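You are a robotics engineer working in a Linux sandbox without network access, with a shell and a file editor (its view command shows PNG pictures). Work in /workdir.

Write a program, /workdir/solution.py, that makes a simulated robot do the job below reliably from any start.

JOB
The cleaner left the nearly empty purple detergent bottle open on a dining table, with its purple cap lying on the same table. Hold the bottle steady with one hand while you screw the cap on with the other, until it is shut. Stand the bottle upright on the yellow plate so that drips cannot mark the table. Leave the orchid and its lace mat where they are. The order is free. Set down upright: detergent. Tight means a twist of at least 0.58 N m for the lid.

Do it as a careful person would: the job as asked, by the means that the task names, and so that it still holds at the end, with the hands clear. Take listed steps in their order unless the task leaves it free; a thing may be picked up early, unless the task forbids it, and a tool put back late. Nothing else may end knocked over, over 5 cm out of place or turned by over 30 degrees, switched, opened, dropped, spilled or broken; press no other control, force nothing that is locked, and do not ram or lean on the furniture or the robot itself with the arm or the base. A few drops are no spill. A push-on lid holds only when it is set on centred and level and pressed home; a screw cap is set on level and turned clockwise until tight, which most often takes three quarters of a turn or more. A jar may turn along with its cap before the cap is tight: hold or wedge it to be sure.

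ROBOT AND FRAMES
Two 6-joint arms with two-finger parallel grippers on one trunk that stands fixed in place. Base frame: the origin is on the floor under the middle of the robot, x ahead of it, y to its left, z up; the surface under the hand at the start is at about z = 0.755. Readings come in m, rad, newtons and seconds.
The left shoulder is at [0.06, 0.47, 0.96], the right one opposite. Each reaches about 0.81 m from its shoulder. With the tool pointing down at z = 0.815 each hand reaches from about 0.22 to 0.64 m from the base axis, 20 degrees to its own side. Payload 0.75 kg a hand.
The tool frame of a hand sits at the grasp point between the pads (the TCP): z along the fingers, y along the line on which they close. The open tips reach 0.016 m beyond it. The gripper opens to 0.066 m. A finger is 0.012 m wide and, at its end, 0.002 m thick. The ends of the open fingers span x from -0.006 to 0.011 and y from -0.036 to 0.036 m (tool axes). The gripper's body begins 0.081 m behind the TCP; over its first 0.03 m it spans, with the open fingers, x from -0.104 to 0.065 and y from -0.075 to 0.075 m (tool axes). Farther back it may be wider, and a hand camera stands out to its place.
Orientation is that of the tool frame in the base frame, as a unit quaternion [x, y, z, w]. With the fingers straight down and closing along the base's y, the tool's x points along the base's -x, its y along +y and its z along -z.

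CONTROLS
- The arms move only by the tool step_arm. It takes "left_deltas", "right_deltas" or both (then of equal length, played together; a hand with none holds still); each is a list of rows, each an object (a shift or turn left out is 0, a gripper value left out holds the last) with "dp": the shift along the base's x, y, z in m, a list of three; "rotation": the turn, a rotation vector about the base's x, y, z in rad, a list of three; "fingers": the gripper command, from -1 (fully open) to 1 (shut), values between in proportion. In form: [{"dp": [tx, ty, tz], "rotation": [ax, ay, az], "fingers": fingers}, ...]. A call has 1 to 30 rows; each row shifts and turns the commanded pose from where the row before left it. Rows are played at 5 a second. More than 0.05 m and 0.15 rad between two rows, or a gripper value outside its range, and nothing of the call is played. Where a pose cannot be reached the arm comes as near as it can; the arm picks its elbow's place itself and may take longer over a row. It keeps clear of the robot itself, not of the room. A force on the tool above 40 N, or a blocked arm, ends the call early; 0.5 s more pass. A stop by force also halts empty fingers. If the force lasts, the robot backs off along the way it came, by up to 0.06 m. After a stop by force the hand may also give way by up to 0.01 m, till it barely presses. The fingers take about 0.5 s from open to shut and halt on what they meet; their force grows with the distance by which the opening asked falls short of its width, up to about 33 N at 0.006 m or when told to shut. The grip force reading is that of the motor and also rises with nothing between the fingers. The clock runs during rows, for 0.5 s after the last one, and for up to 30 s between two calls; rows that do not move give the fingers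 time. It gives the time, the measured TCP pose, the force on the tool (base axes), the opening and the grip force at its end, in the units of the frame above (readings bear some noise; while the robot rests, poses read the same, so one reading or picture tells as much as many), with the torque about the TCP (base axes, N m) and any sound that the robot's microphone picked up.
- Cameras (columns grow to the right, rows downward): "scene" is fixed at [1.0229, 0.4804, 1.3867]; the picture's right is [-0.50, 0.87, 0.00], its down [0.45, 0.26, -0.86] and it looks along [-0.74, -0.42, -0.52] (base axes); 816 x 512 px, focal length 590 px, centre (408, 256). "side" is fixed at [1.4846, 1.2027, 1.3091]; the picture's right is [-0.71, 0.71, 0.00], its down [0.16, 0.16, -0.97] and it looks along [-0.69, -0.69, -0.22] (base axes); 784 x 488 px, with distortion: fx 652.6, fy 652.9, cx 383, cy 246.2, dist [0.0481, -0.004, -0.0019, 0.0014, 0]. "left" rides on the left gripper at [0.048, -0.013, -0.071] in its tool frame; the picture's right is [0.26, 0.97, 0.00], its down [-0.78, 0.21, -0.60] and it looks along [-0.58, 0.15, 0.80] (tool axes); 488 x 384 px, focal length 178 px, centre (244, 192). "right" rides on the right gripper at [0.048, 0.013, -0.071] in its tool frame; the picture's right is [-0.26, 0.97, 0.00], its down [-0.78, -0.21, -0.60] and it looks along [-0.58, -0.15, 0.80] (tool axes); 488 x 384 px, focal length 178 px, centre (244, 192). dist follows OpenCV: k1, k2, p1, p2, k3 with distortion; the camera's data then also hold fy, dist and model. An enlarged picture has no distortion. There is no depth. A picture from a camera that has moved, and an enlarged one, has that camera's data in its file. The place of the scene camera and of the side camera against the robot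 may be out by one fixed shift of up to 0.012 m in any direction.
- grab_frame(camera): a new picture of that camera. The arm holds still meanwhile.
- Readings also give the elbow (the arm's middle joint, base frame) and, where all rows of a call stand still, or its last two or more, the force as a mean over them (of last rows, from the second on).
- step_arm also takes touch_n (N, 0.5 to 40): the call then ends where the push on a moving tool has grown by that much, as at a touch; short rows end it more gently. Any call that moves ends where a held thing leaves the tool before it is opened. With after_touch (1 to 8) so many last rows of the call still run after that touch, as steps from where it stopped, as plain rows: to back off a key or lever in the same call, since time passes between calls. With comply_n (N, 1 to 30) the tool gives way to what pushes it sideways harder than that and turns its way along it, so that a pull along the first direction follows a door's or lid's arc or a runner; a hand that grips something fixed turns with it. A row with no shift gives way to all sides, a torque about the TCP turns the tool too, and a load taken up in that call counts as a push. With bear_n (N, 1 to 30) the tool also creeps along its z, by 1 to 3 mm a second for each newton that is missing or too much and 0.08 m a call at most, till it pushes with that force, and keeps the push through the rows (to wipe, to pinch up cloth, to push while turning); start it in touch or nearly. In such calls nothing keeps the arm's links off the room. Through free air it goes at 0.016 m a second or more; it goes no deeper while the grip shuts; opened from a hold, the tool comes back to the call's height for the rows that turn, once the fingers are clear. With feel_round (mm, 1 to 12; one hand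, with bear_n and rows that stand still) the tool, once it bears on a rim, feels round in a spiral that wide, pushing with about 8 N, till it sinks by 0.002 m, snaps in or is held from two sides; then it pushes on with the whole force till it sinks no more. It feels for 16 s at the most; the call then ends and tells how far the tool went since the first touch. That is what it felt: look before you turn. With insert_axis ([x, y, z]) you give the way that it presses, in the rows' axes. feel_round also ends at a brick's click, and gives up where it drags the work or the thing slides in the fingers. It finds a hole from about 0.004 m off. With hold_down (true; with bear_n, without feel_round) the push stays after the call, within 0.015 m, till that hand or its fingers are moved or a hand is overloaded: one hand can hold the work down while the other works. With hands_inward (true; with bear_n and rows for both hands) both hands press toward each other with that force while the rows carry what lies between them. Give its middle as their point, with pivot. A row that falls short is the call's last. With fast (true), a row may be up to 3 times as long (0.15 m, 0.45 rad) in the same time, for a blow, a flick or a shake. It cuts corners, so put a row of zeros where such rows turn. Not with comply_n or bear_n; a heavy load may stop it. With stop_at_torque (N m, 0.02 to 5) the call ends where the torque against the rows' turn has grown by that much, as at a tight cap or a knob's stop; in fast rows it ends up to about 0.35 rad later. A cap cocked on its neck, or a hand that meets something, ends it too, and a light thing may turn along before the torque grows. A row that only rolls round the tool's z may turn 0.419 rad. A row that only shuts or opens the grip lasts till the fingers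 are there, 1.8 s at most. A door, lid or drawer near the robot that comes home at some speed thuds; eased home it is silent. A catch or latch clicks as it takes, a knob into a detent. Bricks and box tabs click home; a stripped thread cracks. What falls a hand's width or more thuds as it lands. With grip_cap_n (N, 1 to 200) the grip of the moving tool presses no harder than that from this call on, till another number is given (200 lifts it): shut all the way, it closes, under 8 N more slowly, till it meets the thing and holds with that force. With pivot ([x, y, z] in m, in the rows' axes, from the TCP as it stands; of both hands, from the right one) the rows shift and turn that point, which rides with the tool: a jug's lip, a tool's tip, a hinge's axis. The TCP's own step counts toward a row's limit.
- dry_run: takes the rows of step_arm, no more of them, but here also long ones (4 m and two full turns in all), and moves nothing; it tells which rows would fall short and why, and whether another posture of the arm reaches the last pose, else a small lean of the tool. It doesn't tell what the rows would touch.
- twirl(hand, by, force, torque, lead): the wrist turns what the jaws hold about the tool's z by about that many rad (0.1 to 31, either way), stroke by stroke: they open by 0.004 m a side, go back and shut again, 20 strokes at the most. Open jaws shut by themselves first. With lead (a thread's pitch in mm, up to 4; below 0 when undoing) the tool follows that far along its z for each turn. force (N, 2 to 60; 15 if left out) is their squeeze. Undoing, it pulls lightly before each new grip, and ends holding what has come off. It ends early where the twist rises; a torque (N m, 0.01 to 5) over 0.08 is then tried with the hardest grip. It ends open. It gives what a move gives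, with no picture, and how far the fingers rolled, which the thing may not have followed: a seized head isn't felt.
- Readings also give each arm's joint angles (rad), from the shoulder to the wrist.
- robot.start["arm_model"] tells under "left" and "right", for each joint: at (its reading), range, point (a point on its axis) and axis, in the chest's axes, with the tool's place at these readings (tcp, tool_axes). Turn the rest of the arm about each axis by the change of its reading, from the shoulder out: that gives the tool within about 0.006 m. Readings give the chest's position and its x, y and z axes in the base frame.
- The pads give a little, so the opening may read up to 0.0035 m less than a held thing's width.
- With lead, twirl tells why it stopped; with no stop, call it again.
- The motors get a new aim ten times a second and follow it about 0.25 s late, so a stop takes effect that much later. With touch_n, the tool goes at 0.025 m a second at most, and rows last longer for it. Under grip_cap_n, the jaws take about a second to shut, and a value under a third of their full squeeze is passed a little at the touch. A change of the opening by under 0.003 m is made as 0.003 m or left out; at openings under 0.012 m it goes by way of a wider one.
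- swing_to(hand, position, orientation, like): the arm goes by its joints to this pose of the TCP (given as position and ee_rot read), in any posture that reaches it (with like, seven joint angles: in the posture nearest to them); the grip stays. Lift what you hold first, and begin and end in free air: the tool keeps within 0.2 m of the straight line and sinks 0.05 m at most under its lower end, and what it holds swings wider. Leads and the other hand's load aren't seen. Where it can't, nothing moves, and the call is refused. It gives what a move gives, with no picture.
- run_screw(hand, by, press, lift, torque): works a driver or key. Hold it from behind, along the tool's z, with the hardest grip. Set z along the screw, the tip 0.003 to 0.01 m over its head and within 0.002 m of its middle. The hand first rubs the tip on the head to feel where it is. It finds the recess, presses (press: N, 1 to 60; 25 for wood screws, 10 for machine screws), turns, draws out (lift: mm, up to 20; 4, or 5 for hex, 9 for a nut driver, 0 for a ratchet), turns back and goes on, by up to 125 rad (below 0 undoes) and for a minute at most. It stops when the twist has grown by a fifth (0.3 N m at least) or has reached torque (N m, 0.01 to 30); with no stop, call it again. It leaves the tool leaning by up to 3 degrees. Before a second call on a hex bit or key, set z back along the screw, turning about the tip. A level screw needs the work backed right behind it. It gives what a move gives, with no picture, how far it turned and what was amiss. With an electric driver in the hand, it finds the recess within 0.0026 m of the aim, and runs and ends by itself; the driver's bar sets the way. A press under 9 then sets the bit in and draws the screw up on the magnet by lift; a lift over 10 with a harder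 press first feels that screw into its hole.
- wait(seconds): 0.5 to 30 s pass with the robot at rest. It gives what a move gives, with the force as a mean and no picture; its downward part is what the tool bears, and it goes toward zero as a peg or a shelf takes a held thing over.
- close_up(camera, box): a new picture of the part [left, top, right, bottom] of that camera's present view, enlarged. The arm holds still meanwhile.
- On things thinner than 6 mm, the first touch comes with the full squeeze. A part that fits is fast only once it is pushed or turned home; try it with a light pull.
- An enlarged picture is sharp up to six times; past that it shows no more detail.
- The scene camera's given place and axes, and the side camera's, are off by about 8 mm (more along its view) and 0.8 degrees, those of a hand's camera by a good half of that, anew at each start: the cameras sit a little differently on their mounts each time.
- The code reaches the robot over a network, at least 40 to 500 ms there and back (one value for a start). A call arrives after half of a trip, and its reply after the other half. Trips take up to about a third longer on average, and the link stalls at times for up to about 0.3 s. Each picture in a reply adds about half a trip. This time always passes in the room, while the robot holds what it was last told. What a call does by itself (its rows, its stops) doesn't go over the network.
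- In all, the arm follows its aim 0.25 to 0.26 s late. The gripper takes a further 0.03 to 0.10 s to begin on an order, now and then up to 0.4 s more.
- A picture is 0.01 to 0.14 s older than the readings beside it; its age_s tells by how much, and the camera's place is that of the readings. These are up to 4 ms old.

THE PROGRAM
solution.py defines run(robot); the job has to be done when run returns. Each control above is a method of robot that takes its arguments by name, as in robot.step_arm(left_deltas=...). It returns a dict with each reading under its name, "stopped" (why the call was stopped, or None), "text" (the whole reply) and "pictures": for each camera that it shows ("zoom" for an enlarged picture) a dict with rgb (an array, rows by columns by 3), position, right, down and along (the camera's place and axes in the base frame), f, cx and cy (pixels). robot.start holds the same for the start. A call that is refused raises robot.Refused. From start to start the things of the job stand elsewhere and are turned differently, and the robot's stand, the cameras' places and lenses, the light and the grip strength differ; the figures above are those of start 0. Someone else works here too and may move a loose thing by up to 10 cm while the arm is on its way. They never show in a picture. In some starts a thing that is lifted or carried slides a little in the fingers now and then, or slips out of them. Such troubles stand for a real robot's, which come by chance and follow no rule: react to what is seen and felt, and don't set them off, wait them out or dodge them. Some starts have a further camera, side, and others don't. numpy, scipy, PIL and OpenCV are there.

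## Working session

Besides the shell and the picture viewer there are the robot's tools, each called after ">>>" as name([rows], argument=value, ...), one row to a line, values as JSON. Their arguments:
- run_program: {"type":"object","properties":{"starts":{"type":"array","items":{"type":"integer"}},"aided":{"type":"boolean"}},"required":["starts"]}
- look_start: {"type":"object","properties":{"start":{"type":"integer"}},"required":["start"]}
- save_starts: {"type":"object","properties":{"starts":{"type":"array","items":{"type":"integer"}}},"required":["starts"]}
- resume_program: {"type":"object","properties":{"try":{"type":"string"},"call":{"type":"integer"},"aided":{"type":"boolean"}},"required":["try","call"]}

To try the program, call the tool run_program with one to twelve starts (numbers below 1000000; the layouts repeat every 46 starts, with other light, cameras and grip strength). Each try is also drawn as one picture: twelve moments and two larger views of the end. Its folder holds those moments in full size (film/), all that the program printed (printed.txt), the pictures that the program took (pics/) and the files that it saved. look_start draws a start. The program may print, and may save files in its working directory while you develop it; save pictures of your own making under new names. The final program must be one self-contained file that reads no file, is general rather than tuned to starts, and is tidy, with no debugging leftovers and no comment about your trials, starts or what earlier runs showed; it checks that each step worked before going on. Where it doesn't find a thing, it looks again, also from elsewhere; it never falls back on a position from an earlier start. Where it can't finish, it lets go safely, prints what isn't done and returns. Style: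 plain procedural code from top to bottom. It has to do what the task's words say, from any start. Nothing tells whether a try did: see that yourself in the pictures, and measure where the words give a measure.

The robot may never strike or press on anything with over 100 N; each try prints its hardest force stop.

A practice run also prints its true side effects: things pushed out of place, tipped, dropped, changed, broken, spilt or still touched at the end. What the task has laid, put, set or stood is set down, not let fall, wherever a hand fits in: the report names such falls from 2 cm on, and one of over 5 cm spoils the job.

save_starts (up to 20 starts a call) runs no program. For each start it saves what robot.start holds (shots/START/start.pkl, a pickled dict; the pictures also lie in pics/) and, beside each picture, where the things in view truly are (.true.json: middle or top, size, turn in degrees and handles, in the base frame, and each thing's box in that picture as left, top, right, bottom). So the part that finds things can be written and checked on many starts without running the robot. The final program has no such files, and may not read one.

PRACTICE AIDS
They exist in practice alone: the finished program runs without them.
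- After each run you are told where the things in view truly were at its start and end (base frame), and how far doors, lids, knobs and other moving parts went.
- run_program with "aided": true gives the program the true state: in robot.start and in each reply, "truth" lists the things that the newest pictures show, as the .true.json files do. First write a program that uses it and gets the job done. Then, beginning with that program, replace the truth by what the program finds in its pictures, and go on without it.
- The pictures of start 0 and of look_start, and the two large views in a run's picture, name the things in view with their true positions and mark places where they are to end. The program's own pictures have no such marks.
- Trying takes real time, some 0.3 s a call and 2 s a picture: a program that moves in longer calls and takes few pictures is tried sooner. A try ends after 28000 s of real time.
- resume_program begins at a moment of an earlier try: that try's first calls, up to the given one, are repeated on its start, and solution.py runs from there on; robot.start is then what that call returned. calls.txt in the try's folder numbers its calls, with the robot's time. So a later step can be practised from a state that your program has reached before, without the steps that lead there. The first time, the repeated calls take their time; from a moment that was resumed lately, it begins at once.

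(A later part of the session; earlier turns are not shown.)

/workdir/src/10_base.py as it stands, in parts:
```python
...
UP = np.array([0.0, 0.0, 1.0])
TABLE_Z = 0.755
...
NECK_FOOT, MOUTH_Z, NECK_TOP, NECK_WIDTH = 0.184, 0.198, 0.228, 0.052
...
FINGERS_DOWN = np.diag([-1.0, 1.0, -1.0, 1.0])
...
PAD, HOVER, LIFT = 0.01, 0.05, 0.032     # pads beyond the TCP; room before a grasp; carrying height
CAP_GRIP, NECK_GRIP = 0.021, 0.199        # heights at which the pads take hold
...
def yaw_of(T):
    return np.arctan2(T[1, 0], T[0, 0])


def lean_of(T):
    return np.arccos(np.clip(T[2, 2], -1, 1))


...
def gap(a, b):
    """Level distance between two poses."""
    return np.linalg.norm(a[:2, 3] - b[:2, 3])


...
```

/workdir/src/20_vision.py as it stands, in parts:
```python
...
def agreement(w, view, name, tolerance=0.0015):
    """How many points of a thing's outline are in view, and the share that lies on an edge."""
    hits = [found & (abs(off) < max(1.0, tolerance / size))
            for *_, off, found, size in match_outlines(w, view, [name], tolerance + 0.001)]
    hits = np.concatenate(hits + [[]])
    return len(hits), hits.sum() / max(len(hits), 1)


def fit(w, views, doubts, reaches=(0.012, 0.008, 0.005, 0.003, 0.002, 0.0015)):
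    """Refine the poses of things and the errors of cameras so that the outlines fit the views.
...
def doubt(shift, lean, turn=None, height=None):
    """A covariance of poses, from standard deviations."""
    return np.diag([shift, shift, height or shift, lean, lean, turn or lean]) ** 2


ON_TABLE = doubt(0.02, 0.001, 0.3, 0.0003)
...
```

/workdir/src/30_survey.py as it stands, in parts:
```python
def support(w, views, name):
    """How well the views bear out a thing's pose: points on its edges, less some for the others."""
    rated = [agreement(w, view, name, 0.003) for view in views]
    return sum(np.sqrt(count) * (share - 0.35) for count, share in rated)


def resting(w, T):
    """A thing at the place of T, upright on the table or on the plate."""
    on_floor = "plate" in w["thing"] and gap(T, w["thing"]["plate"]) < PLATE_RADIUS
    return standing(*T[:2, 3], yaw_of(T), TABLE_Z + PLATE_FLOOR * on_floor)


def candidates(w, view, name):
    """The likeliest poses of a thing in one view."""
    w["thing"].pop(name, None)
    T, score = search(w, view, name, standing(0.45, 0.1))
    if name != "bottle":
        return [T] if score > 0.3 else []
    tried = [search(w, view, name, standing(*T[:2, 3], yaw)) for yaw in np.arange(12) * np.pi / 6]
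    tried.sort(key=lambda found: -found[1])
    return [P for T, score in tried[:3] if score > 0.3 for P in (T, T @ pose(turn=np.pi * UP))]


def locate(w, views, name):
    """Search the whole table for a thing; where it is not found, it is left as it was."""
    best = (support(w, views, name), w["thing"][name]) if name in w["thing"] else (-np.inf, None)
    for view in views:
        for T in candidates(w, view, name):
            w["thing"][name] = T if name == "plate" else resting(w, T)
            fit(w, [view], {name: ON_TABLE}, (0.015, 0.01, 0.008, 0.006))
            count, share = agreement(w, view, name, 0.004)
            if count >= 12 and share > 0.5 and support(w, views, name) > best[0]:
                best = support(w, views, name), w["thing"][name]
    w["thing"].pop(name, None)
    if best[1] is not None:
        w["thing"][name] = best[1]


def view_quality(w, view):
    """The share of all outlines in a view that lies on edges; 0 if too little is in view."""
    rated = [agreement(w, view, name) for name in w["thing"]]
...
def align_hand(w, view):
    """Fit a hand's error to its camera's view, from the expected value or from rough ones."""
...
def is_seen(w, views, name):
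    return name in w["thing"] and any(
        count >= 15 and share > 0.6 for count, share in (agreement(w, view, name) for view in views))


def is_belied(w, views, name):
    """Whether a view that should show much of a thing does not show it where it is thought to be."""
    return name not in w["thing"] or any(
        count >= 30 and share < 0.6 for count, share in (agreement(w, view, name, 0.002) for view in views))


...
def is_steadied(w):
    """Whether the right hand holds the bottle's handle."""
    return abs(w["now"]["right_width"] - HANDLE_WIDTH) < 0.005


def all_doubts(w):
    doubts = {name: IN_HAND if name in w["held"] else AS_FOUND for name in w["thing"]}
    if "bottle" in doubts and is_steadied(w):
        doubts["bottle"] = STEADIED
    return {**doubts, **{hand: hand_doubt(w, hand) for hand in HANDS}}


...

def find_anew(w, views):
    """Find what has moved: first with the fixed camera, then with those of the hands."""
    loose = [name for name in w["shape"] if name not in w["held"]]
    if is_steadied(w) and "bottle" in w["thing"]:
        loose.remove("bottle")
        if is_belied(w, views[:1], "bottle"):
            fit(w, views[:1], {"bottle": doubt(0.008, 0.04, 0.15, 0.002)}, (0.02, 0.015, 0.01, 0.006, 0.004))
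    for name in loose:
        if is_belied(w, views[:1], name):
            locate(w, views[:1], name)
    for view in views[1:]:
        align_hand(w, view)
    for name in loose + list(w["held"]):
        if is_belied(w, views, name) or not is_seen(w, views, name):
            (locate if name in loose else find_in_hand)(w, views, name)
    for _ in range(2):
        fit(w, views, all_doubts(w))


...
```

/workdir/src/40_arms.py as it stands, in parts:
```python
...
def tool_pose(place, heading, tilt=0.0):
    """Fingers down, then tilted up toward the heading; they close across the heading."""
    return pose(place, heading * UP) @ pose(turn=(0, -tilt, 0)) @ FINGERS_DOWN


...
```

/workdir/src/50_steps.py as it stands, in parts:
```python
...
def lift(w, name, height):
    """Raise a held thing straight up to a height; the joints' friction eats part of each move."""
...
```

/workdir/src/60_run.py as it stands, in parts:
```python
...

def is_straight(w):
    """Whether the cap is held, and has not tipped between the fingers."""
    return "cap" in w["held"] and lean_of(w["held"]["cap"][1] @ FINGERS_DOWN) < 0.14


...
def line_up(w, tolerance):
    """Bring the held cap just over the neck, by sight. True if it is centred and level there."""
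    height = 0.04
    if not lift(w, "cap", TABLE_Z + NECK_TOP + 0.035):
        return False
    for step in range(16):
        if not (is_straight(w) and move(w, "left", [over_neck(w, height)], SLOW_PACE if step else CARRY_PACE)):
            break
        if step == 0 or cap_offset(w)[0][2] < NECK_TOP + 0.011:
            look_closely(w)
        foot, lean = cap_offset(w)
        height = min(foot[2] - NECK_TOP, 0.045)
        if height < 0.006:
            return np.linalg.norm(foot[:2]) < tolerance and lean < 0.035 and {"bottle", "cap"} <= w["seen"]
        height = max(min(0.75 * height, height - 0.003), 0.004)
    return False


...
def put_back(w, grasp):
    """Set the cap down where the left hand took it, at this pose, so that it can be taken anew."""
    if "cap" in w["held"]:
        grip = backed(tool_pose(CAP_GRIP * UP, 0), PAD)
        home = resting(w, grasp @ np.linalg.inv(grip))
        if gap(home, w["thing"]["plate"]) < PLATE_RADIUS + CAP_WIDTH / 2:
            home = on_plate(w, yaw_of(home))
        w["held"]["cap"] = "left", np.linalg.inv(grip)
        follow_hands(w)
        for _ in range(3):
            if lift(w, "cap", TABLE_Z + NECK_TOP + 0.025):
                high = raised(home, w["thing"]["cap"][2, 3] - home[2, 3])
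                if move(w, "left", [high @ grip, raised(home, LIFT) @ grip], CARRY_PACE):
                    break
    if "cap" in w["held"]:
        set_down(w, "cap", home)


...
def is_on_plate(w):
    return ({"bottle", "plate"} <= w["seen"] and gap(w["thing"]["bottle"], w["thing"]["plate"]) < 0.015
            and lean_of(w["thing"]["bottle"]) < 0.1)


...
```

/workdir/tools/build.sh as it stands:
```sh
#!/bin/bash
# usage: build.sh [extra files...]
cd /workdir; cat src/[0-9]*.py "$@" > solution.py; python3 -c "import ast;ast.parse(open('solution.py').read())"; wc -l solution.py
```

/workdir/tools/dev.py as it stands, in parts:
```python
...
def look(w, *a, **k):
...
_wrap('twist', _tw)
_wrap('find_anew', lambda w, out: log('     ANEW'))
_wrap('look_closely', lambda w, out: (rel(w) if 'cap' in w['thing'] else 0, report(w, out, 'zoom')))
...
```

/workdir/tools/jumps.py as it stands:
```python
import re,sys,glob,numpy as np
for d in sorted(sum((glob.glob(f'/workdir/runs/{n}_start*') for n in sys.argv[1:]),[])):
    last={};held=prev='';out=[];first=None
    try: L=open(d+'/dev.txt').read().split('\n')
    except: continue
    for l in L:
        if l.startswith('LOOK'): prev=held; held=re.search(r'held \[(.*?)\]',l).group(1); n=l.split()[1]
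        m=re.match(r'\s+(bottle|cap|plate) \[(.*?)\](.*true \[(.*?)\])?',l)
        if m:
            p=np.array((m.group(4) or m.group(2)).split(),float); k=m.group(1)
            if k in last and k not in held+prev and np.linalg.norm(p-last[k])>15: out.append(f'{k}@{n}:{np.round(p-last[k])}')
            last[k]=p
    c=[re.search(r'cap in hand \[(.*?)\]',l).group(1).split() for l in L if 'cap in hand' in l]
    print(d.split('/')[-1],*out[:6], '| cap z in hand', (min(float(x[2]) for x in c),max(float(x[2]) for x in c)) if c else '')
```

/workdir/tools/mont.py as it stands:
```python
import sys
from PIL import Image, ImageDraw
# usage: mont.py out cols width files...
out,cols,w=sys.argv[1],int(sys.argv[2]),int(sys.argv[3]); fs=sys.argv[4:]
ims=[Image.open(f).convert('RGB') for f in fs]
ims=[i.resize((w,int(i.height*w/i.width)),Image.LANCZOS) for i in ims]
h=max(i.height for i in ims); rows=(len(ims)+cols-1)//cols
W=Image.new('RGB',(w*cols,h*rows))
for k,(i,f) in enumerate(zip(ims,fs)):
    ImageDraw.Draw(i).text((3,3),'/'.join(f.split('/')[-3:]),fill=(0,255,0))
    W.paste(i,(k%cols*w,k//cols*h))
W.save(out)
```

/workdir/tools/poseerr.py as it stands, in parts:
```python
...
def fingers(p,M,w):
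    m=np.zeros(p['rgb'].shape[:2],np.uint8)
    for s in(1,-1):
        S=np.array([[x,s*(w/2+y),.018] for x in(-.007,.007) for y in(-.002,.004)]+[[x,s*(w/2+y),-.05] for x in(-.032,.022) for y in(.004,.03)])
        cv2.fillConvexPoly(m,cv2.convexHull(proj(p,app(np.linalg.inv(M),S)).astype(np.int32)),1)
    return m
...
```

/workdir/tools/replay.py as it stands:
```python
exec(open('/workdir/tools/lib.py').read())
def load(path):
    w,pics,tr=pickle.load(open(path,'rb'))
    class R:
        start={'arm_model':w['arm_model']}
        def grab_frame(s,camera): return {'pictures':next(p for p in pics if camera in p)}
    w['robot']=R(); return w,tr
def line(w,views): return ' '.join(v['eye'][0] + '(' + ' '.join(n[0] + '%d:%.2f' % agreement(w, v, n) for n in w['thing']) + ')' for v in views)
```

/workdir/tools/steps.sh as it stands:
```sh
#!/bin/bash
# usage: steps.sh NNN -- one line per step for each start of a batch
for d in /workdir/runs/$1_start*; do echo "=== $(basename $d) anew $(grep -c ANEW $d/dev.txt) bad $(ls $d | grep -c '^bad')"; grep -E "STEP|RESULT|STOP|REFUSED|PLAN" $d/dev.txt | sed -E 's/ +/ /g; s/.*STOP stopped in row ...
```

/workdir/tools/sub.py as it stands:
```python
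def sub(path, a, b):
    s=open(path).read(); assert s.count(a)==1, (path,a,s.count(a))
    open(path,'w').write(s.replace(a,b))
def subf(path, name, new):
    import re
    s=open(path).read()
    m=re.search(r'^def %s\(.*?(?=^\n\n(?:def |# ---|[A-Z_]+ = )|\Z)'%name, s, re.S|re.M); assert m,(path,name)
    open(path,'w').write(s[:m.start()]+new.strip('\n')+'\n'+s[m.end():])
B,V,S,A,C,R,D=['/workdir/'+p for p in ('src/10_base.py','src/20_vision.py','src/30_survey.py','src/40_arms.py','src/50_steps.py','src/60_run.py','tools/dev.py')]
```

```bash
cd /workdir && cat > solution.py <<'E'
import numpy as np
def show(t,r):
    print(t,[(x['name'][:3],x['centre'],x['tilt'],x['yaw']) for x in r.get('truth') or [] if x['name'][:3] in('lau','lid','waf')])
def run(robot):
    for k in range(2): robot.step_arm(left_deltas=[{}]*8,bear_n=2,insert_axis=[0,0,-1])
    robot.wait(seconds=3); show('held',robot.grab_frame(camera='scene'))
    r=robot.step_arm(left_deltas=[{'fingers':-1}])
    for k in range(3): show('open',robot.grab_frame(camera='scene')); r=robot.wait(seconds=1); print(r['left_wrist_force'],r['left_width'])
    robot.close_up(camera='scene',box=[480,180,680,420]); robot.grab_frame(camera='left')
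    robot.step_arm(left_deltas=[{'dp':[0,0,.011]}]*5)
    for k in range(4): show('up',robot.grab_frame(camera='scene')); robot.wait(seconds=2)
    robot.close_up(camera='scene',box=[480,180,680,420]); robot.grab_frame(camera='left')
E
```

```text
(no output)
```

>>> resume_program(try="018_start18", call=288, aided=true)

```text
start 18: the program ran to its end; ended at 312 s after 24 calls; force stops 0; side effects: none; picture: runs/021_start18/film.png
truly, at the start (base frame, m): laundry detergent middle [0.466, -0.078, 0.869], turned -145.0 degrees; waffle plate middle [0.481, 0.269, 0.762], turned -135.0 degrees; lid middle [0.516, 0.092, 0.775], turned -135.0 degrees
truly, at the end (base frame, m): laundry detergent middle [0.491, 0.274, 0.873], turned -105.0 degrees; waffle plate middle [0.481, 0.269, 0.762], turned -135.0 degrees; lid middle [0.491, 0.274, 0.97], turned 26.0 degrees; artificial orchid middle [0.725, -0.023, 0.913], turned -105.0 degrees
held [('lau', [0.479, 0.271, 0.873], 1, -105.0), ('waf', [0.481, 0.269, 0.762], 0, -135.0), ('lid', [0.478, 0.272, 0.971], 1, 27.0)]
open [('lau', [0.484, 0.274, 0.873], 1, -102.0), ('waf', [0.481, 0.269, 0.762], 0, -135.0), ('lid', [0.483, 0.274, 0.971], 1, 29.0)]
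[9.7, -4.5, -1.2] 0.0655
open [('lau', [0.484, 0.274, 0.873], 1, -102.0), ('waf', [0.481, 0.269, 0.762], 0, -135.0), ('lid', [0.483, 0.274, 0.971], 1, 29.0)]
[8.7, -5.3, -1.7] 0.0655
open [('lau', [0.484, 0.275, 0.873], 1, -102.0), ('waf', [0.481, 0.269, 0.762], 0, -135.0), ('lid', [0.483, 0.274, 0.971], 1, 29.0)]
[8.6, -5.2, -1.7] 0.0655
up [('lau', [0.491, 0.274, 0.873], 0, -105.0), ('waf', [0.481, 0.269, 0.762], 0, -135.0), ('lid', [0.491, 0.274, 0.97], 0, 26.0)]
up [('lau', [0.491, 0.274, 0.873], 0, -105.0), ('waf', [0.481, 0.269, 0.762], 0, -135.0), ('lid', [0.491, 0.274, 0.97], 0, 26.0)]
up [('lau', [0.491, 0.274, 0.873], 0, -105.0), ('waf', [0.481, 0.269, 0.762], 0, -135.0), ('lid', [0.491, 0.274, 0.97], 0, 26.0)]
up [('lau', [0.491, 0.274, 0.873], 0, -105.0), ('waf', [0.481, 0.269, 0.762], 0, -135.0), ('lid', [0.491, 0.274, 0.97], 0, 26.0)]
```

```bash
cd /workdir && ls runs/021_start18/pics/*.png | tr '\n' ' ' && python3 tools/mont.py /tmp/m.png 4 1700 $(ls runs/021_start18/pics/*zoom.png runs/021_start18/pics/*left.png | tail -4)
```

```text
runs/021_start18/pics/328_scene.png runs/021_start18/pics/330_scene.png runs/021_start18/pics/332_scene.png runs/021_start18/pics/334_scene.png runs/021_start18/pics/336_zoom.png runs/021_start18/pics/337_left.png runs/021_start18/pics/339_scene.png runs/021_start18/pics/341_scene.png runs/021_start18/pics/343_scene.png runs/021_start18/pics/345_scene.png runs/021_start18/pics/347_zoom.png runs/021_start18/pics/348_left.png 
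```

View /tmp/m.png

```text
read_image /tmp/m.png failed: ret.returncode=1, ret.stderr=b'convert: the picture is 6800x1337 pixels; each side may be at most 4096\n'
```

```bash
cd /workdir && python3 tools/mont.py /tmp/m.png 4 440 runs/021_start18/pics/{336_zoom,337_left,347_zoom,348_left}.png
```

```text
(no output)
```

View /tmp/m.png

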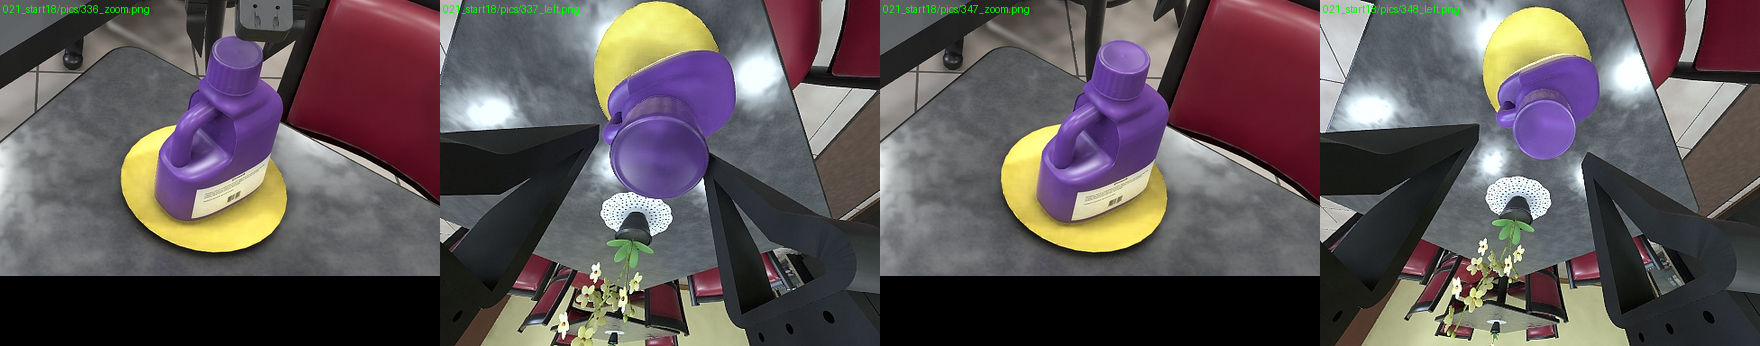

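```bash
cd /workdir && cat > /tmp/e.py <<'E'
exec(open('/workdir/tools/sub.py').read())
subf(S,'locate','''def locate(w, views, name):
    """Search the whole table for a thing; where it is not found, it is left as it was."""
    best = (support(w, views, name), w["thing"][name]) if name in w["thing"] else (-np.inf, None)
    if name == "bottle" and name in w["thing"]:         # it may lean, in the hand or on the plate's slope
        fit(w, views, {name: doubt(0.01, 0.04, 0.15, 0.002)}, (0.025, 0.02, 0.015, 0.01, 0.006, 0.004))
        best = max(best, (support(w, views, name) - 1.5, w["thing"][name]), key=lambda tried: tried[0])
    for view in views:
        for T in candidates(w, view, name):
            w["thing"][name] = T if name == "plate" else resting(w, T)
            fit(w, [view], {name: ON_TABLE}, (0.015, 0.01, 0.008, 0.006))
            count, share = agreement(w, view, name, 0.004)
            if count >= 12 and share > 0.5 and support(w, views, name) > best[0]:
                best = support(w, views, name), w["thing"][name]
    w["thing"].pop(name, None)
    if best[1] is not None:
        w["thing"][name] = best[1]
''')
sub(S,'''    """The likeliest poses of a thing in one view."""
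    w["thing"].pop(name, None)
''','''    """The likeliest poses of a thing in one view. A bottle that is steadied cannot have been moved."""
    if name == "bottle" and is_steadied(w):
        return []
    w["thing"].pop(name, None)
''')
subf(S,'find_anew','''def find_anew(w, views):
    """Find what has moved: first with the fixed camera, then with those of the hands."""
    loose = [name for name in w["shape"] if name not in w["held"]]
    for name in loose:
        if is_belied(w, views[:1], name):
            locate(w, views[:1], name)
    for view in views[1:]:
        align_hand(w, view)
    for name in w["shape"]:
        if is_belied(w, views, name) or not is_seen(w, views, name):
            (locate if name in loose else find_in_hand)(w, views, name)
    for _ in range(2):
        fit(w, views, all_doubts(w))
''')
sub(R,'''gap(w["thing"]["bottle"], w["thing"]["plate"]) < 0.015
            and lean_of(w["thing"]["bottle"]) < 0.1)''','''gap(w["thing"]["bottle"], w["thing"]["plate"]) < 0.02
            and lean_of(w["thing"]["bottle"]) < 0.05)''')
E
python3 /tmp/e.py; cat > /tmp/a.py <<'E'
exec(open('/workdir/tools/replay.py').read())
for p in ['runs/018_start18/bad53.pkl','runs/017_start17/bad52.pkl','runs/016_start4/bad53.pkl','runs/016_start4/bad58.pkl']:
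    w,tr=load(p); v=look(w); b=w['thing']['bottle']
    print(p,w['seen'],line(w,v),b[:3,3]*1000,np.degrees([yaw_of(b),lean_of(b)]))
E
python3 /tmp/a.py; grep -E "REL|RESULT (line|seat)" runs/018_start2/dev.txt | sed -E "s/ +/ /g" | cut -c1-150
```

```text
runs/018_start18/bad53.pkl {'plate', 'bottle'} s(p203:1.00 b248:0.79) l(p156:0.99 b373:0.98) r(p93:0.99 b89:0.76) [490.6 279.6 760.3] [-103.3    2.8]
runs/017_start17/bad52.pkl {'plate', 'bottle'} s(p292:0.91 b186:0.81) l(p81:1.00 b349:0.93) [433.1 117.  756.9] [-107.9    5.5]
runs/016_start4/bad53.pkl {'plate', 'bottle'} s(p235:1.00 b174:0.90) l(p59:1.00 b307:0.89) [430.1 105.  757.5] [-142.9    4.3]
runs/016_start4/bad58.pkl {'plate', 'bottle'} s(p236:1.00 b162:0.90) l(p102:1.00 b262:0.89) [434.7  81.3 757.9] [-160.2    7.3]
 REL cap on neck [32.9 2.6 53.6] lean [-0.3 -2.2] cap in hand [-0.3 0.1 34.3] [-0.2 -0.4] tool lean [-0.4 -1.8]
 REL cap on neck [ 2.8 -1.3 9.2] lean [-0.1 -1.6] cap in hand [-0. 0.1 35.4] [ 0.7 -1. ] tool lean [-0.2 -0.1]
 REL cap on neck [-1.8 -0.7 5.7] lean [0. 0.4] cap in hand [-0.1 0.2 36. ] [ 0.2 -1.1] tool lean [-0.4 1.8]
 RESULT line_up False
 REL cap on neck [34.1 -4.4 50.8] lean [-1.1 1.9] cap in hand [ 0.1 -0. 35.8] [-0.4 -0.6] tool lean [-1.5 2.3]
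 REL cap on neck [11.7 -2. 11.5] lean [ 1.5 -1.7] cap in hand [-0.1 -0.1 36.3] [-0.2 -0.9] tool lean [ 0.8 -0.8]
 REL cap on neck [ 1.9 0.3 10.4] lean [-0.5 0.2] cap in hand [-0.3 0.1 36.1] [-0.3 -0.8] tool lean [-1.1 0.9]
 REL cap on neck [ 0.8 -0.2 10.5] lean [-0.4 0.4] cap in hand [ 0.4 -0.1 36.4] [-0.4 -0.8] tool lean [-1.1 0.9]
 REL cap on neck [3.5 0.3 6.3] lean [ 0.1 -0.8] cap in hand [ 0.4 -0. 36. ] [-0.2 -1.1] tool lean [-0.7 0.2]
 REL cap on neck [1.6 1.1 1. ] lean [-0.1 -0.4] cap in hand [ 0. 0.4 35.9] [ 0.2 -1.6] tool lean [-0.9 1.2]
 RESULT line_up False
 REL cap on neck [33.9 -5.9 42.2] lean [-0.4 0.7] cap in hand [-0.1 -0.1 36.1] [-0.3 -0.8] tool lean [-1. 1.4]
 REL cap on neck [ 2.2 -2.5 10.9] lean [ 0.1 -0.2] cap in hand [ 0.2 -0. 35.8] [-0.2 -1. ] tool lean [-0.5 0.8]
 REL cap on neck [1.2 0.2 7.2] lean [ 0.3 -0.2] cap in hand [ 0.2 0.2 36.1] [-0.1 -1. ] tool lean [-0.4 0.8]
 REL cap on neck [0.6 1.7 4. ] lean [-0.3 0.2] cap in hand [ 0.1 0.1 35.7] [ 0.1 -1.1] tool lean [-0.8 1.5]
 RESULT line_up False
 REL cap on neck [33. -7.2 46.6] lean [1.4 3.3] cap in hand [ 1.7 -0.1 41.4] [-3.6 -1.3] tool lean [-1.8 2.1]
 REL cap on neck [ 3.1 -0.2 10.8] lean [-0.1 0.9] cap in hand [ 2.1 0.3 42.4] [-4.4 -0.6] tool lean [-3.3 -1.5]
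 REL cap on neck [ 1.4 -1.9 9.6] lean [0.1 0.8] cap in hand [ 2.5 0.2 42.3] [-4.5 -0.4] tool lean [-3.2 -1.7]
 REL cap on neck [ 1.3 -0.9 9.7] lean [-0.2 0.7] cap in hand [ 2.4 -0.1 42.1] [-4.8 -0.1] tool lean [-3.4 -2.1]
 REL cap on neck [1. 1.2 9. ] lean [-0.8 0.6] cap in hand [ 2.2 0. 42.4] [-4.8 0.4] tool lean [-3.6 -2.7]
 REL cap on neck [-0.5 1.5 10.4] lean [-0.6 0.2] cap in hand [ 1.9 -0.3 42.4] [-4.9 0.4] tool lean [-3.5 -3.1]
 REL cap on neck [ 1.2 -1.4 10.2] lean [ 0.1 -0.4] cap in hand [ 2.2 -0.5 42.6] [-4.8 -0.1] tool lean [-3.1 -3.3]
 REL cap on neck [ 2.2 -1.7 8.2] lean [ 0.2 -0.2] cap in hand [ 2.1 -0.2 42.5] [-4.6 -0.1] tool lean [-3. -3.]
 REL cap on neck [ 1.7 -1. 1.3] lean [ 0.4 -0.7] cap in hand [ 2.3 -0. 42.4] [-4.4 -0.6] tool lean [-3. -3.]
 RESULT line_up True
 REL cap on neck [ 0.9 0.3 -32.6] lean [0.1 1.8] cap in hand [ 1.8 -0.1 40.7] [-5.1 -0.2] tool lean [-0.5 -3. ]
 RESULT seat True
```

```bash
cd /workdir && cat > /tmp/e.py <<'E'
exec(open('/workdir/tools/sub.py').read())
subf(R,'is_straight','''def slide_of(w):
    """How far the held cap has slid out toward the fingertips."""
    return max(w["held"]["cap"][1][2, 3] - CAP_GRIP - PAD, 0)


def is_secure(w):
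    """Whether the cap is held, and has neither tipped nor slid far between the fingers."""
    return "cap" in w["held"] and lean_of(w["held"]["cap"][1] @ FINGERS_DOWN) < 0.14 and slide_of(w) < 0.013
''')
sub(R,'is_straight(w) and','is_secure(w) and')
sub(R,'''tool_pose(CAP_GRIP * UP, 0), PAD)
        home''','''tool_pose(CAP_GRIP * UP, 0), PAD + slide_of(w))
        home''')
sub(R,'''    if not lift(w, "cap", TABLE_Z + NECK_TOP + 0.035):
        return False
    for step''','''    if not (is_secure(w) and lift(w, "cap", TABLE_Z + NECK_TOP + 0.035)):
        return False
    for step''')
E
python3 /tmp/e.py; tools/build.sh tools/dev.py; cat >> tools/jumps.py <<'E'
    g=[];prev=None
    for l in L:
        if l.startswith('LOOK'): n=l.split()[1]
        if 'fingers' in l or '[-1.0]' in l: prev=None
        m=re.match(r'\s+GRIP (\w+) \[(.*?)\] \[(.*?)\]',l)
        if m:
            p=np.array((m.group(2)+' '+m.group(3)).split(),float)
            if prev is not None and m.group(1)=='cap' and np.linalg.norm((p-prev)[:3])>3 or prev is not None and abs(p[2]-prev[2])>3: g.append(f'{m.group(1)}@{n}:{np.round(p-prev)[:5]}')
            prev=p
    if g: print('      slides',*g[:8])
E
python3 tools/jumps.py 018
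```

```text
1494 solution.py
018_start18 | cap z in hand (27.1, 29.7)
018_start19 | cap z in hand (30.5, 31.0)
018_start2 | cap z in hand (34.3, 42.6)
      slides cap@56:[ 1. -0.  5.  0. -0.]
018_start50 | cap z in hand (29.8, 30.3)
018_start56 | cap z in hand (30.3, 32.1)
018_start9 | cap z in hand (31.0, 31.5)
```

>>> run_program(starts=[46,47,48,49,51,52,53,54,55,57,58,59], aided=false)

```text
start 46: the program ran to its end; ended at 784 s after 603 calls; force stops 0; side effects: none; picture: runs/022_start46/film.png
truly, at the start (base frame, m): laundry detergent middle [0.461, -0.048, 0.869], turned 32.0 degrees; waffle plate middle [0.481, 0.269, 0.762], turned -135.0 degrees; lid middle [0.516, 0.092, 0.775], turned -135.0 degrees
truly, at the end (base frame, m): laundry detergent middle [0.479, 0.271, 0.873], turned -89.0 degrees; waffle plate middle [0.476, 0.271, 0.762], turned -135.0 degrees; lid middle [0.479, 0.271, 0.97], turned 18.0 degrees
The cap is tight.
The bottle stands on the plate.

start 47: the program ran to its end; ended at 458 s after 393 calls; force stops 0; side effects: none; picture: runs/022_start47/film.png
truly, at the start (base frame, m): laundry detergent middle [0.429, 0.056, 0.869], turned -82.0 degrees; waffle plate middle [0.481, 0.339, 0.762], turned -135.0 degrees; lid middle [0.516, 0.163, 0.775], turned -135.0 degrees
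truly, at the end (base frame, m): laundry detergent middle [0.479, 0.336, 0.873], turned -106.0 degrees; waffle plate middle [0.477, 0.341, 0.762], turned -135.0 degrees; lid middle [0.479, 0.336, 0.97], turned 7.0 degrees
The cap is tight.
The bottle stands on the plate.

start 48: the program ran to its end; ended at 442 s after 384 calls; force stops 0; side effects: none; picture: runs/022_start48/film.png
truly, at the start (base frame, m): laundry detergent middle [0.493, -0.039, 0.869], turned 162.0 degrees; waffle plate middle [0.516, 0.304, 0.762], turned -135.0 degrees; lid middle [0.552, 0.127, 0.775], turned -135.0 degrees
truly, at the end (base frame, m): laundry detergent middle [0.514, 0.306, 0.873], turned -104.0 degrees; waffle plate middle [0.515, 0.304, 0.762], turned -135.0 degrees; lid middle [0.514, 0.306, 0.97], turned 7.0 degrees
The cap is tight.
The bottle stands on the plate.

start 49: the program ran to its end; ended at 461 s after 445 calls; force stops 0; side effects: none; picture: runs/022_start49/film.png
truly, at the start (base frame, m): laundry detergent middle [0.388, 0.053, 0.869], turned 162.0 degrees; waffle plate middle [0.445, 0.304, 0.762], turned -135.0 degrees; lid middle [0.481, 0.127, 0.775], turned -135.0 degrees
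truly, at the end (base frame, m): laundry detergent middle [0.448, 0.304, 0.873], turned -106.0 degrees; waffle plate middle [0.444, 0.305, 0.762], turned -135.0 degrees; lid middle [0.448, 0.304, 0.97], turned 15.0 degrees
The cap is tight.
The bottle stands on the plate.

start 51: the program ran to its end; ended at 564 s after 539 calls; force stops 0; side effects: none; picture: runs/022_start51/film.png
truly, at the start (base frame, m): laundry detergent middle [0.48, -0.083, 0.869], turned 61.0 degrees; waffle plate middle [0.552, 0.339, 0.762], turned -135.0 degrees; lid middle [0.587, 0.163, 0.775], turned -135.0 degrees
truly, at the end (base frame, m): laundry detergent middle [0.548, 0.342, 0.873], turned -104.0 degrees; waffle plate middle [0.549, 0.34, 0.762], turned -135.0 degrees; lid middle [0.548, 0.342, 0.97], turned 33.0 degrees
The cap is tight.
The bottle stands on the plate.

start 52: the program ran to its end; ended at 530 s after 356 calls; force stops 0; side effects: none; picture: runs/022_start52/film.png
truly, at the start (base frame, m): laundry detergent middle [0.419, -0.044, 0.869], turned -68.0 degrees; waffle plate middle [0.481, 0.269, 0.762], turned -135.0 degrees; lid middle [0.516, 0.092, 0.775], turned -135.0 degrees
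truly, at the end (base frame, m): laundry detergent middle [0.48, 0.27, 0.873], turned -104.0 degrees; waffle plate middle [0.479, 0.269, 0.762], turned -135.0 degrees; lid middle [0.48, 0.27, 0.97], turned 28.0 degrees
The bottle slipped out of the fingers.
The cap is tight.
The bottle stands on the plate.

start 53: the program ran to its end; ended at 371 s after 319 calls; force stops 0; side effects: none; picture: runs/022_start53/film.png
truly, at the start (base frame, m): laundry detergent middle [0.46, -0.026, 0.869], turned -5.0 degrees; waffle plate middle [0.552, 0.339, 0.762], turned -135.0 degrees
truly, at the end (base frame, m): laundry detergent middle [0.553, 0.34, 0.873], turned -105.0 degrees; waffle plate middle [0.55, 0.34, 0.762], turned -135.0 degrees; lid middle [0.553, 0.34, 0.97], turned 30.0 degrees
The cap is tight.
The bottle stands on the plate.

start 54: the program ran to its end; ended at 541 s after 415 calls; force stops 0; side effects: none; picture: runs/022_start54/film.png
truly, at the start (base frame, m): laundry detergent middle [0.414, 0.018, 0.869], turned 69.0 degrees; waffle plate middle [0.481, 0.339, 0.762], turned -135.0 degrees; lid middle [0.516, 0.163, 0.775], turned -135.0 degrees
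truly, at the end (base frame, m): laundry detergent middle [0.484, 0.34, 0.873], turned -89.0 degrees; waffle plate middle [0.48, 0.339, 0.762], turned -135.0 degrees; lid middle [0.484, 0.34, 0.97], turned 21.0 degrees
The bottle slipped out of the fingers.
The cap is tight.
The bottle stands on the plate.

start 55: the program ran to its end; ended at 512 s after 364 calls; force stops 0; side effects: none; picture: runs/022_start55/film.png
truly, at the start (base frame, m): laundry detergent middle [0.387, -0.018, 0.869], turned -178.0 degrees; waffle plate middle [0.481, 0.339, 0.762], turned -135.0 degrees; lid middle [0.516, 0.163, 0.775], turned -135.0 degrees
truly, at the end (base frame, m): laundry detergent middle [0.483, 0.339, 0.873], turned -105.0 degrees; waffle plate middle [0.48, 0.34, 0.762], turned -135.0 degrees; lid middle [0.483, 0.339, 0.97], turned 6.0 degrees
The cap is tight.
The bottle stands on the plate.

start 57: the program ran to its end; ended at 401 s after 380 calls; force stops 0; side effects: none; picture: runs/022_start57/film.png
truly, at the start (base frame, m): laundry detergent middle [0.457, -0.03, 0.869], turned 147.0 degrees; waffle plate middle [0.551, 0.34, 0.762], turned -135.0 degrees; lid middle [0.587, 0.163, 0.775], turned -135.0 degrees
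truly, at the end (base frame, m): laundry detergent middle [0.55, 0.34, 0.873], turned -105.0 degrees; waffle plate middle [0.552, 0.339, 0.762], turned -135.0 degrees; lid middle [0.55, 0.34, 0.97], turned 4.0 degrees
The cap is tight.
The bottle stands on the plate.

start 58: the program ran to its end; ended at 494 s after 395 calls; force stops 0; side effects: none; picture: runs/022_start58/film.png
truly, at the start (base frame, m): laundry detergent middle [0.47, 0.008, 0.869], turned -22.0 degrees; waffle plate middle [0.481, 0.34, 0.762], turned -135.0 degrees; lid middle [0.516, 0.163, 0.775], turned -135.0 degrees
truly, at the end (base frame, m): laundry detergent middle [0.482, 0.34, 0.873], turned -105.0 degrees; waffle plate middle [0.48, 0.34, 0.762], turned -135.0 degrees; lid middle [0.482, 0.34, 0.97], turned -2.0 degrees
The cap is tight.
The bottle stands on the plate.

start 59: the program ran to its end; ended at 438 s after 459 calls; force stops 0; side effects: none; picture: runs/022_start59/film.png
truly, at the start (base frame, m): laundry detergent middle [0.456, -0.025, 0.869], turned 69.0 degrees; waffle plate middle [0.552, 0.339, 0.762], turned -135.0 degrees
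truly, at the end (base frame, m): laundry detergent middle [0.55, 0.341, 0.873], turned -103.0 degrees; waffle plate middle [0.551, 0.339, 0.762], turned -135.0 degrees; lid middle [0.55, 0.341, 0.97], turned 23.0 degrees
The bottle slipped out of the fingers.
The cap is tight.
The bottle stands on the plate.
```

```bash
cd /workdir && tools/steps.sh 022 | sed -E 's/torque grew by the amount//g; s/it sank and bears again,/sank/g' && python3 tools/jumps.py 022 | cut -c1-260
```

```text
=== 022_start46 anew 9 bad 6
@stage_cap left 10 -25 .. @bring_bottle left 40 -23 .. @hold_bottle .. @put_cap_on .. line_up False line_up False line_up False line_up False @put_cap_on .. line_up False line_up False line_up False line_up False @put_cap_on .. line_up True seat True @screw_cap .. @screw_cap .. ! 4  tighten True @stand_on_plate left 0 -50 .. 
=== 022_start47 anew 3 bad 0
@stage_cap left 0 41 .. @bring_bottle left 10 -48 .. @hold_bottle .. @put_cap_on .. line_up True ! 15 sank seat True @screw_cap .. ! 19  tighten True @stand_on_plate left 0 -45 .. @stand_on_plate left 0 -14 .. 
=== 022_start48 anew 3 bad 0
@stage_cap left 10 -35 .. @bring_bottle left 40 -50 .. @hold_bottle .. @put_cap_on .. line_up False line_up False line_up True seat True @screw_cap .. ! 18  tighten True @stand_on_plate left 0 -44 .. 
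=== 022_start49 anew 4 bad 1
@stage_cap left 30 -99 .. @bring_bottle left 10 -52 .. @hold_bottle .. @put_cap_on .. line_up False line_up True seat False @put_cap_on .. line_up False line_up True seat True @screw_cap .. ! 19  tighten True @stand_on_plate left 0 -50 .. 
=== 022_start51 anew 9 bad 1
@stage_cap left 10 -31 .. @bring_bottle left 50 -53 .. @bring_bottle left 0 -39 .. @hold_bottle .. @put_cap_on .. line_up False line_up False line_up True seat False @put_cap_on .. line_up False line_up False line_up True ! 15 sank seat True @screw_cap .. ! 18  tighten True @stand_on_plate left 0 -39 .. 
=== 022_start52 anew 6 bad 0
@stage_cap left 10 -40 .. @bring_bottle left 30 -55 .. ! 1 held thing left the tool; @bring_bottle left 10 -54 .. @hold_bottle .. @put_cap_on .. line_up True seat True @screw_cap .. tighten True @stand_on_plate left 0 -51 .. 
=== 022_start53 anew 0 bad 0
@stage_cap left 10 -30 .. @bring_bottle left 30 -51 .. @hold_bottle .. @put_cap_on .. line_up True seat True @screw_cap .. ! 18  tighten True @stand_on_plate left 0 -37 .. 
=== 022_start54 anew 3 bad 0
@stage_cap left 0 -35 .. @bring_bottle left 10 -38 .. @hold_bottle .. @put_cap_on .. line_up False line_up True seat True @screw_cap .. ! 19  tighten True @stand_on_plate left 0 -46 .. ! 7 held thing left the tool; @stand_on_plate left 0 -41 .. 
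=== 022_start55 anew 0 bad 0
@stage_cap left 0 -34 .. @bring_bottle left 20 -56 .. @hold_bottle .. @put_cap_on .. line_up True seat True @screw_cap .. @screw_cap .. ! 3  tighten True @stand_on_plate left 0 -48 .. 
=== 022_start57 anew 3 bad 0
@stage_cap left 10 -30 .. @bring_bottle left 30 -66 .. @hold_bottle .. @put_cap_on .. line_up True ! 15 sank seat True @screw_cap .. @screw_cap .. ! 4  tighten True @stand_on_plate left 0 -37 .. 
=== 022_start58 anew 10 bad 0
@stage_cap left 0 -34 .. @bring_bottle left 20 -48 .. @hold_bottle .. @put_cap_on .. line_up False line_up True seat True @screw_cap .. @screw_cap .. ! 4  tighten True @stand_on_plate left 0 -46 .. 
=== 022_start59 anew 8 bad 2
@stage_cap left 10 -31 .. @bring_bottle left 30 -52 .. ! 3 held thing left the tool; @bring_bottle left 30 -51 .. @bring_bottle left 0 -39 .. @hold_bottle .. @put_cap_on .. line_up False line_up True seat True @screw_cap .. @screw_cap .. ! 4  tighten True @stand_on_plate left 0 -38 .. 
022_start46 | cap z in hand (31.5, 37.1)
      slides cap@71:[ 1. -0.  5. -0. -0.]
022_start47 | cap z in hand (30.9, 31.6)
      slides bottle@20:[-6.  0. 22.  2.  0.]
022_start48 | cap z in hand (35.0, 38.8)
022_start49 | cap z in hand (31.1, 34.9)
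022_start51 | cap z in hand (30.4, 34.3)
022_start52 | cap z in hand (30.5, 31.2)
      slides bottle@16:[ 4.  1. 32.  2.  0.] bottle@17:[22. -2. 25. -1. -1.]
022_start53 | cap z in hand (30.4, 31.1)
022_start54 | cap z in hand (29.5, 30.5)
022_start55 | cap z in hand (31.5, 32.0)
022_start57 | cap z in hand (26.3, 27.3)
022_start58 | cap z in hand (30.8, 31.5)
022_start59 | cap z in hand (30.0, 31.0)
```

```bash
cd /workdir && f(){ grep -vE "^ +err|plate \[|TEXT|SAVE" runs/022_start$1/dev.txt | sed -E "s/ +/ /g; s/'//g; s/ F \[.*\] w / w /; s/seen .* held/held/; s/step_arm //" | grep -B$2 -A$3 "$4" | cut -c1-150; echo; }; f 52 18 8 "held thing left"; f 54 9 7 "held thing left"; f 59 9 8 "held thing left"
```

```text
 #79 left 4 [-0. 0. 32.7] t 120.1 p [416.2 -41.8 981.2] z [ 17.1 -21.5] w 0.049 30.8 
 #80 left 2 [ 1.3 -0.4 11.1] t 121.5 p [417.7 -43.2 989.2] z [ 17.5 -22. ] w 0.049 30.8 
LOOK 15 carry held [bottle] s(b119:0.79 c82:0.93 p244:0.92) l(b272:0.77 c0:0.00 p0:0.00) r(b158:0.79 c30:0.60 p60:0.95)
 GRIP bottle [100.1 -0.8 181.2] [-29. 0.4 -49.4]
 bottle [415.9 -47.8 783.7] yaw -68 lean 0.8
 cap [480.9 266.3 759.4] yaw 0 lean 0.0
 #84 left 9 [-34.8 82.8 3.2] t 126.8 p [384.4 37. 987.8] z [ 10.1 -25. ] w 0.0485 29.6 
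 ANEW
LOOK 16 carry held [bottle] s(b119:0.85 c83:0.93 p244:0.93) l(b268:0.96 c0:0.00 p0:0.00) r(b146:0.82 c0:0.00 p35:0.97)
 GRIP bottle [103.8 -0.2 213.4] [-27.4 0.4 -50.3]
 bottle [383.3 20.4 755.6] yaw -84 lean 1.5
 cap [480.8 266.3 759.4] yaw 0 lean 0.0
 #88 left 4 [ 0. -0. 31.4] t 132.1 p [ 384.9 37.4 1019.7] z [ 10.4 -25.3] w 0.0493 0.1 
 ANEW
LOOK 17 carry held [bottle] s(b144:0.85 c83:0.93 p244:0.93) l(b253:0.87 c0:0.00 p0:0.00) r(b137:0.77 c0:0.00 p40:0.90)
 GRIP bottle [125.5 -1.7 238.4] [-28.4 -0.8 -49.8]
 bottle [379.4 25. 754.4] yaw -95 lean 0.2
 cap [480.7 266.2 759.4] yaw 0 lean 0.0
 #92 left 4 [ 0. 0. 32.6] t 136.9 p [ 384.9 37.9 1022.1] z [ 10.4 -25.2] w 0.0 23.6 STOP stopped in row 1 (left hand): the held thing left the tool; t
 #93 left 2 [0 0 0] {grip_cap_n: 200} [-1.0] t 138.7 p [ 384.5 37.4 1022. ] z [ 10.2 -25.4] w 0.0658 0.2 
 #94 left 6 [-7.7 26.3 47.7] t 140.9 p [ 378. 60.4 1054.9] z [ 9.4 -24.5] w 0.0658 0.1 
 ANEW
LOOK 18 find_things held [] s(c83:0.95 p244:0.92 b153:0.78) l(c0:0.00 p0:0.00 b259:0.87) r(c0:0.00 p41:0.90 b132:0.79)
 cap [480.4 266. 759.4] yaw 0 lean 0.0
 bottle [380.2 25.8 754.7] yaw -95 lean 0.1
STEP bring_bottle
PLAN bottle left tilt 10 heading -54 goal [356.8 97.5 755. ] -95 0.1s

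 #355 left 8 [ 0.3 1.5 -31.6] t 468.4 p [393.3 136.1 978.3] z [2.1 1.2] w 0.0659 0.0 
 RESULT reach_for True
 #356 left 2 [0 0 0] {grip_cap_n: 200} [1.0] t 469.8 p [393.3 136.1 977.9] z [2. 1.3] w 0.0557 29.7 
 RESULT pinch True
 #357 left 5 [ 0. 0. 36.7] t 471.7 p [ 391.9 137.8 1003.9] z [1.2 2.1] w 0.0557 29.6 
 #358 left 2 [ 1.6 -1.8 10.6] t 473.0 p [ 394.3 135.3 1014.7] z [1.8 1.5] w 0.0557 30.3 
LOOK 67 carry held [bottle] s(p247:0.95 b128:0.89) l(p197:0.98 b306:0.93) r(p45:0.96 b106:0.89)
 GRIP bottle [ -2.1 -0.2 225.2] [ 0.4 0.1 -57.3]
 bottle [389.5 128. 791.2] yaw -104 lean 0.2
 #362 left 9 [35.4 82.1 -0.2] t 477.6 p [ 426.7 200.6 1010. ] z [1.3 1.7] w 0.0 22.3 STOP stopped in row 7 (left hand): the held thing left the tool; 
 #363 left 2 [0 0 0] {grip_cap_n: 200} [-1.0] t 479.3 p [ 426.2 201.1 1010.2] z [1.2 1.9] w 0.0659 0.0 
 #364 left 6 [ 0.8 -0.4 55. ] t 481.4 p [ 427. 200.2 1068. ] z [1.3 1.7] w 0.0659 0.1 
 ANEW
LOOK 68 find_things held [] s(p227:0.96 b173:0.78) l(p204:1.00 b280:0.94) r(p48:0.98 b102:0.81)
 bottle [405. 168.6 754.6] yaw -95 lean 0.1
STEP stand_on_plate
LOOK 69 stand_on_plate held [] s(p227:0.95 b176:0.77) l(p204:1.00 b279:0.93) r(p48:0.96 b100:0.86)

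 #82 left 2 [0 0 0] {grip_cap_n: 200} [1.0] t 77.7 p [452.9 -22.3 960.4] z [ 18. -21.8] w 0.0516 32.7 
 RESULT pinch True
 #83 left 4 [-0. 0. 32.7] t 79.1 p [452.3 -21.1 982.7] z [ 17.4 -21.3] w 0.0516 32.6 
 #84 left 2 [ 0.7 -1.1 10.4] t 80.1 p [453.2 -22.4 990. ] z [ 17.9 -21.6] w 0.0516 33.6 
 ANEW
LOOK 16 carry held [bottle] s(c77:0.94 p232:1.00 b133:0.83) l(c0:0.00 p0:0.00 b292:0.95) r(c30:0.87 p66:0.98 b120:0.81)
 GRIP bottle [108.4 0.4 199.4] [-27.9 -0.1 -50.1]
 cap [555.6 336. 759. ] yaw 16 lean 0.0
 bottle [453.1 -27.3 763.3] yaw 67 lean 0.2
 #88 left 3 [-0. -0. 23.7] t 83.8 p [ 454.6 -23.9 1027.9] z [ 18.6 -22.5] w 0.0 26.0 STOP stopped in row 3 (left hand): the held thing left the tool; 
 #89 left 2 [0 0 0] {grip_cap_n: 200} [-1.0] t 85.1 p [ 455.1 -23.8 1026.8] z [ 18.7 -22.4] w 0.0657 0.0 
 #90 left 6 [-17.2 22. 47.4] t 86.9 p [ 440.6 -5.9 1060.1] z [ 18.1 -21.8] w 0.0657 0.1 
 ANEW
LOOK 17 find_things held [] s(c77:0.90 p232:1.00 b121:0.77) l(c0:0.00 p0:0.00 b224:0.90) r(c31:0.90 p74:0.99 b137:0.87)
 cap [555.7 336.2 759.1] yaw 16 lean 0.0
 bottle [463.3 -31.6 754.8] yaw 33 lean 0.0
STEP bring_bottle
PLAN bottle left tilt 30 heading -51 goal [442.5 156. 755. ] 25 0.1s
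```

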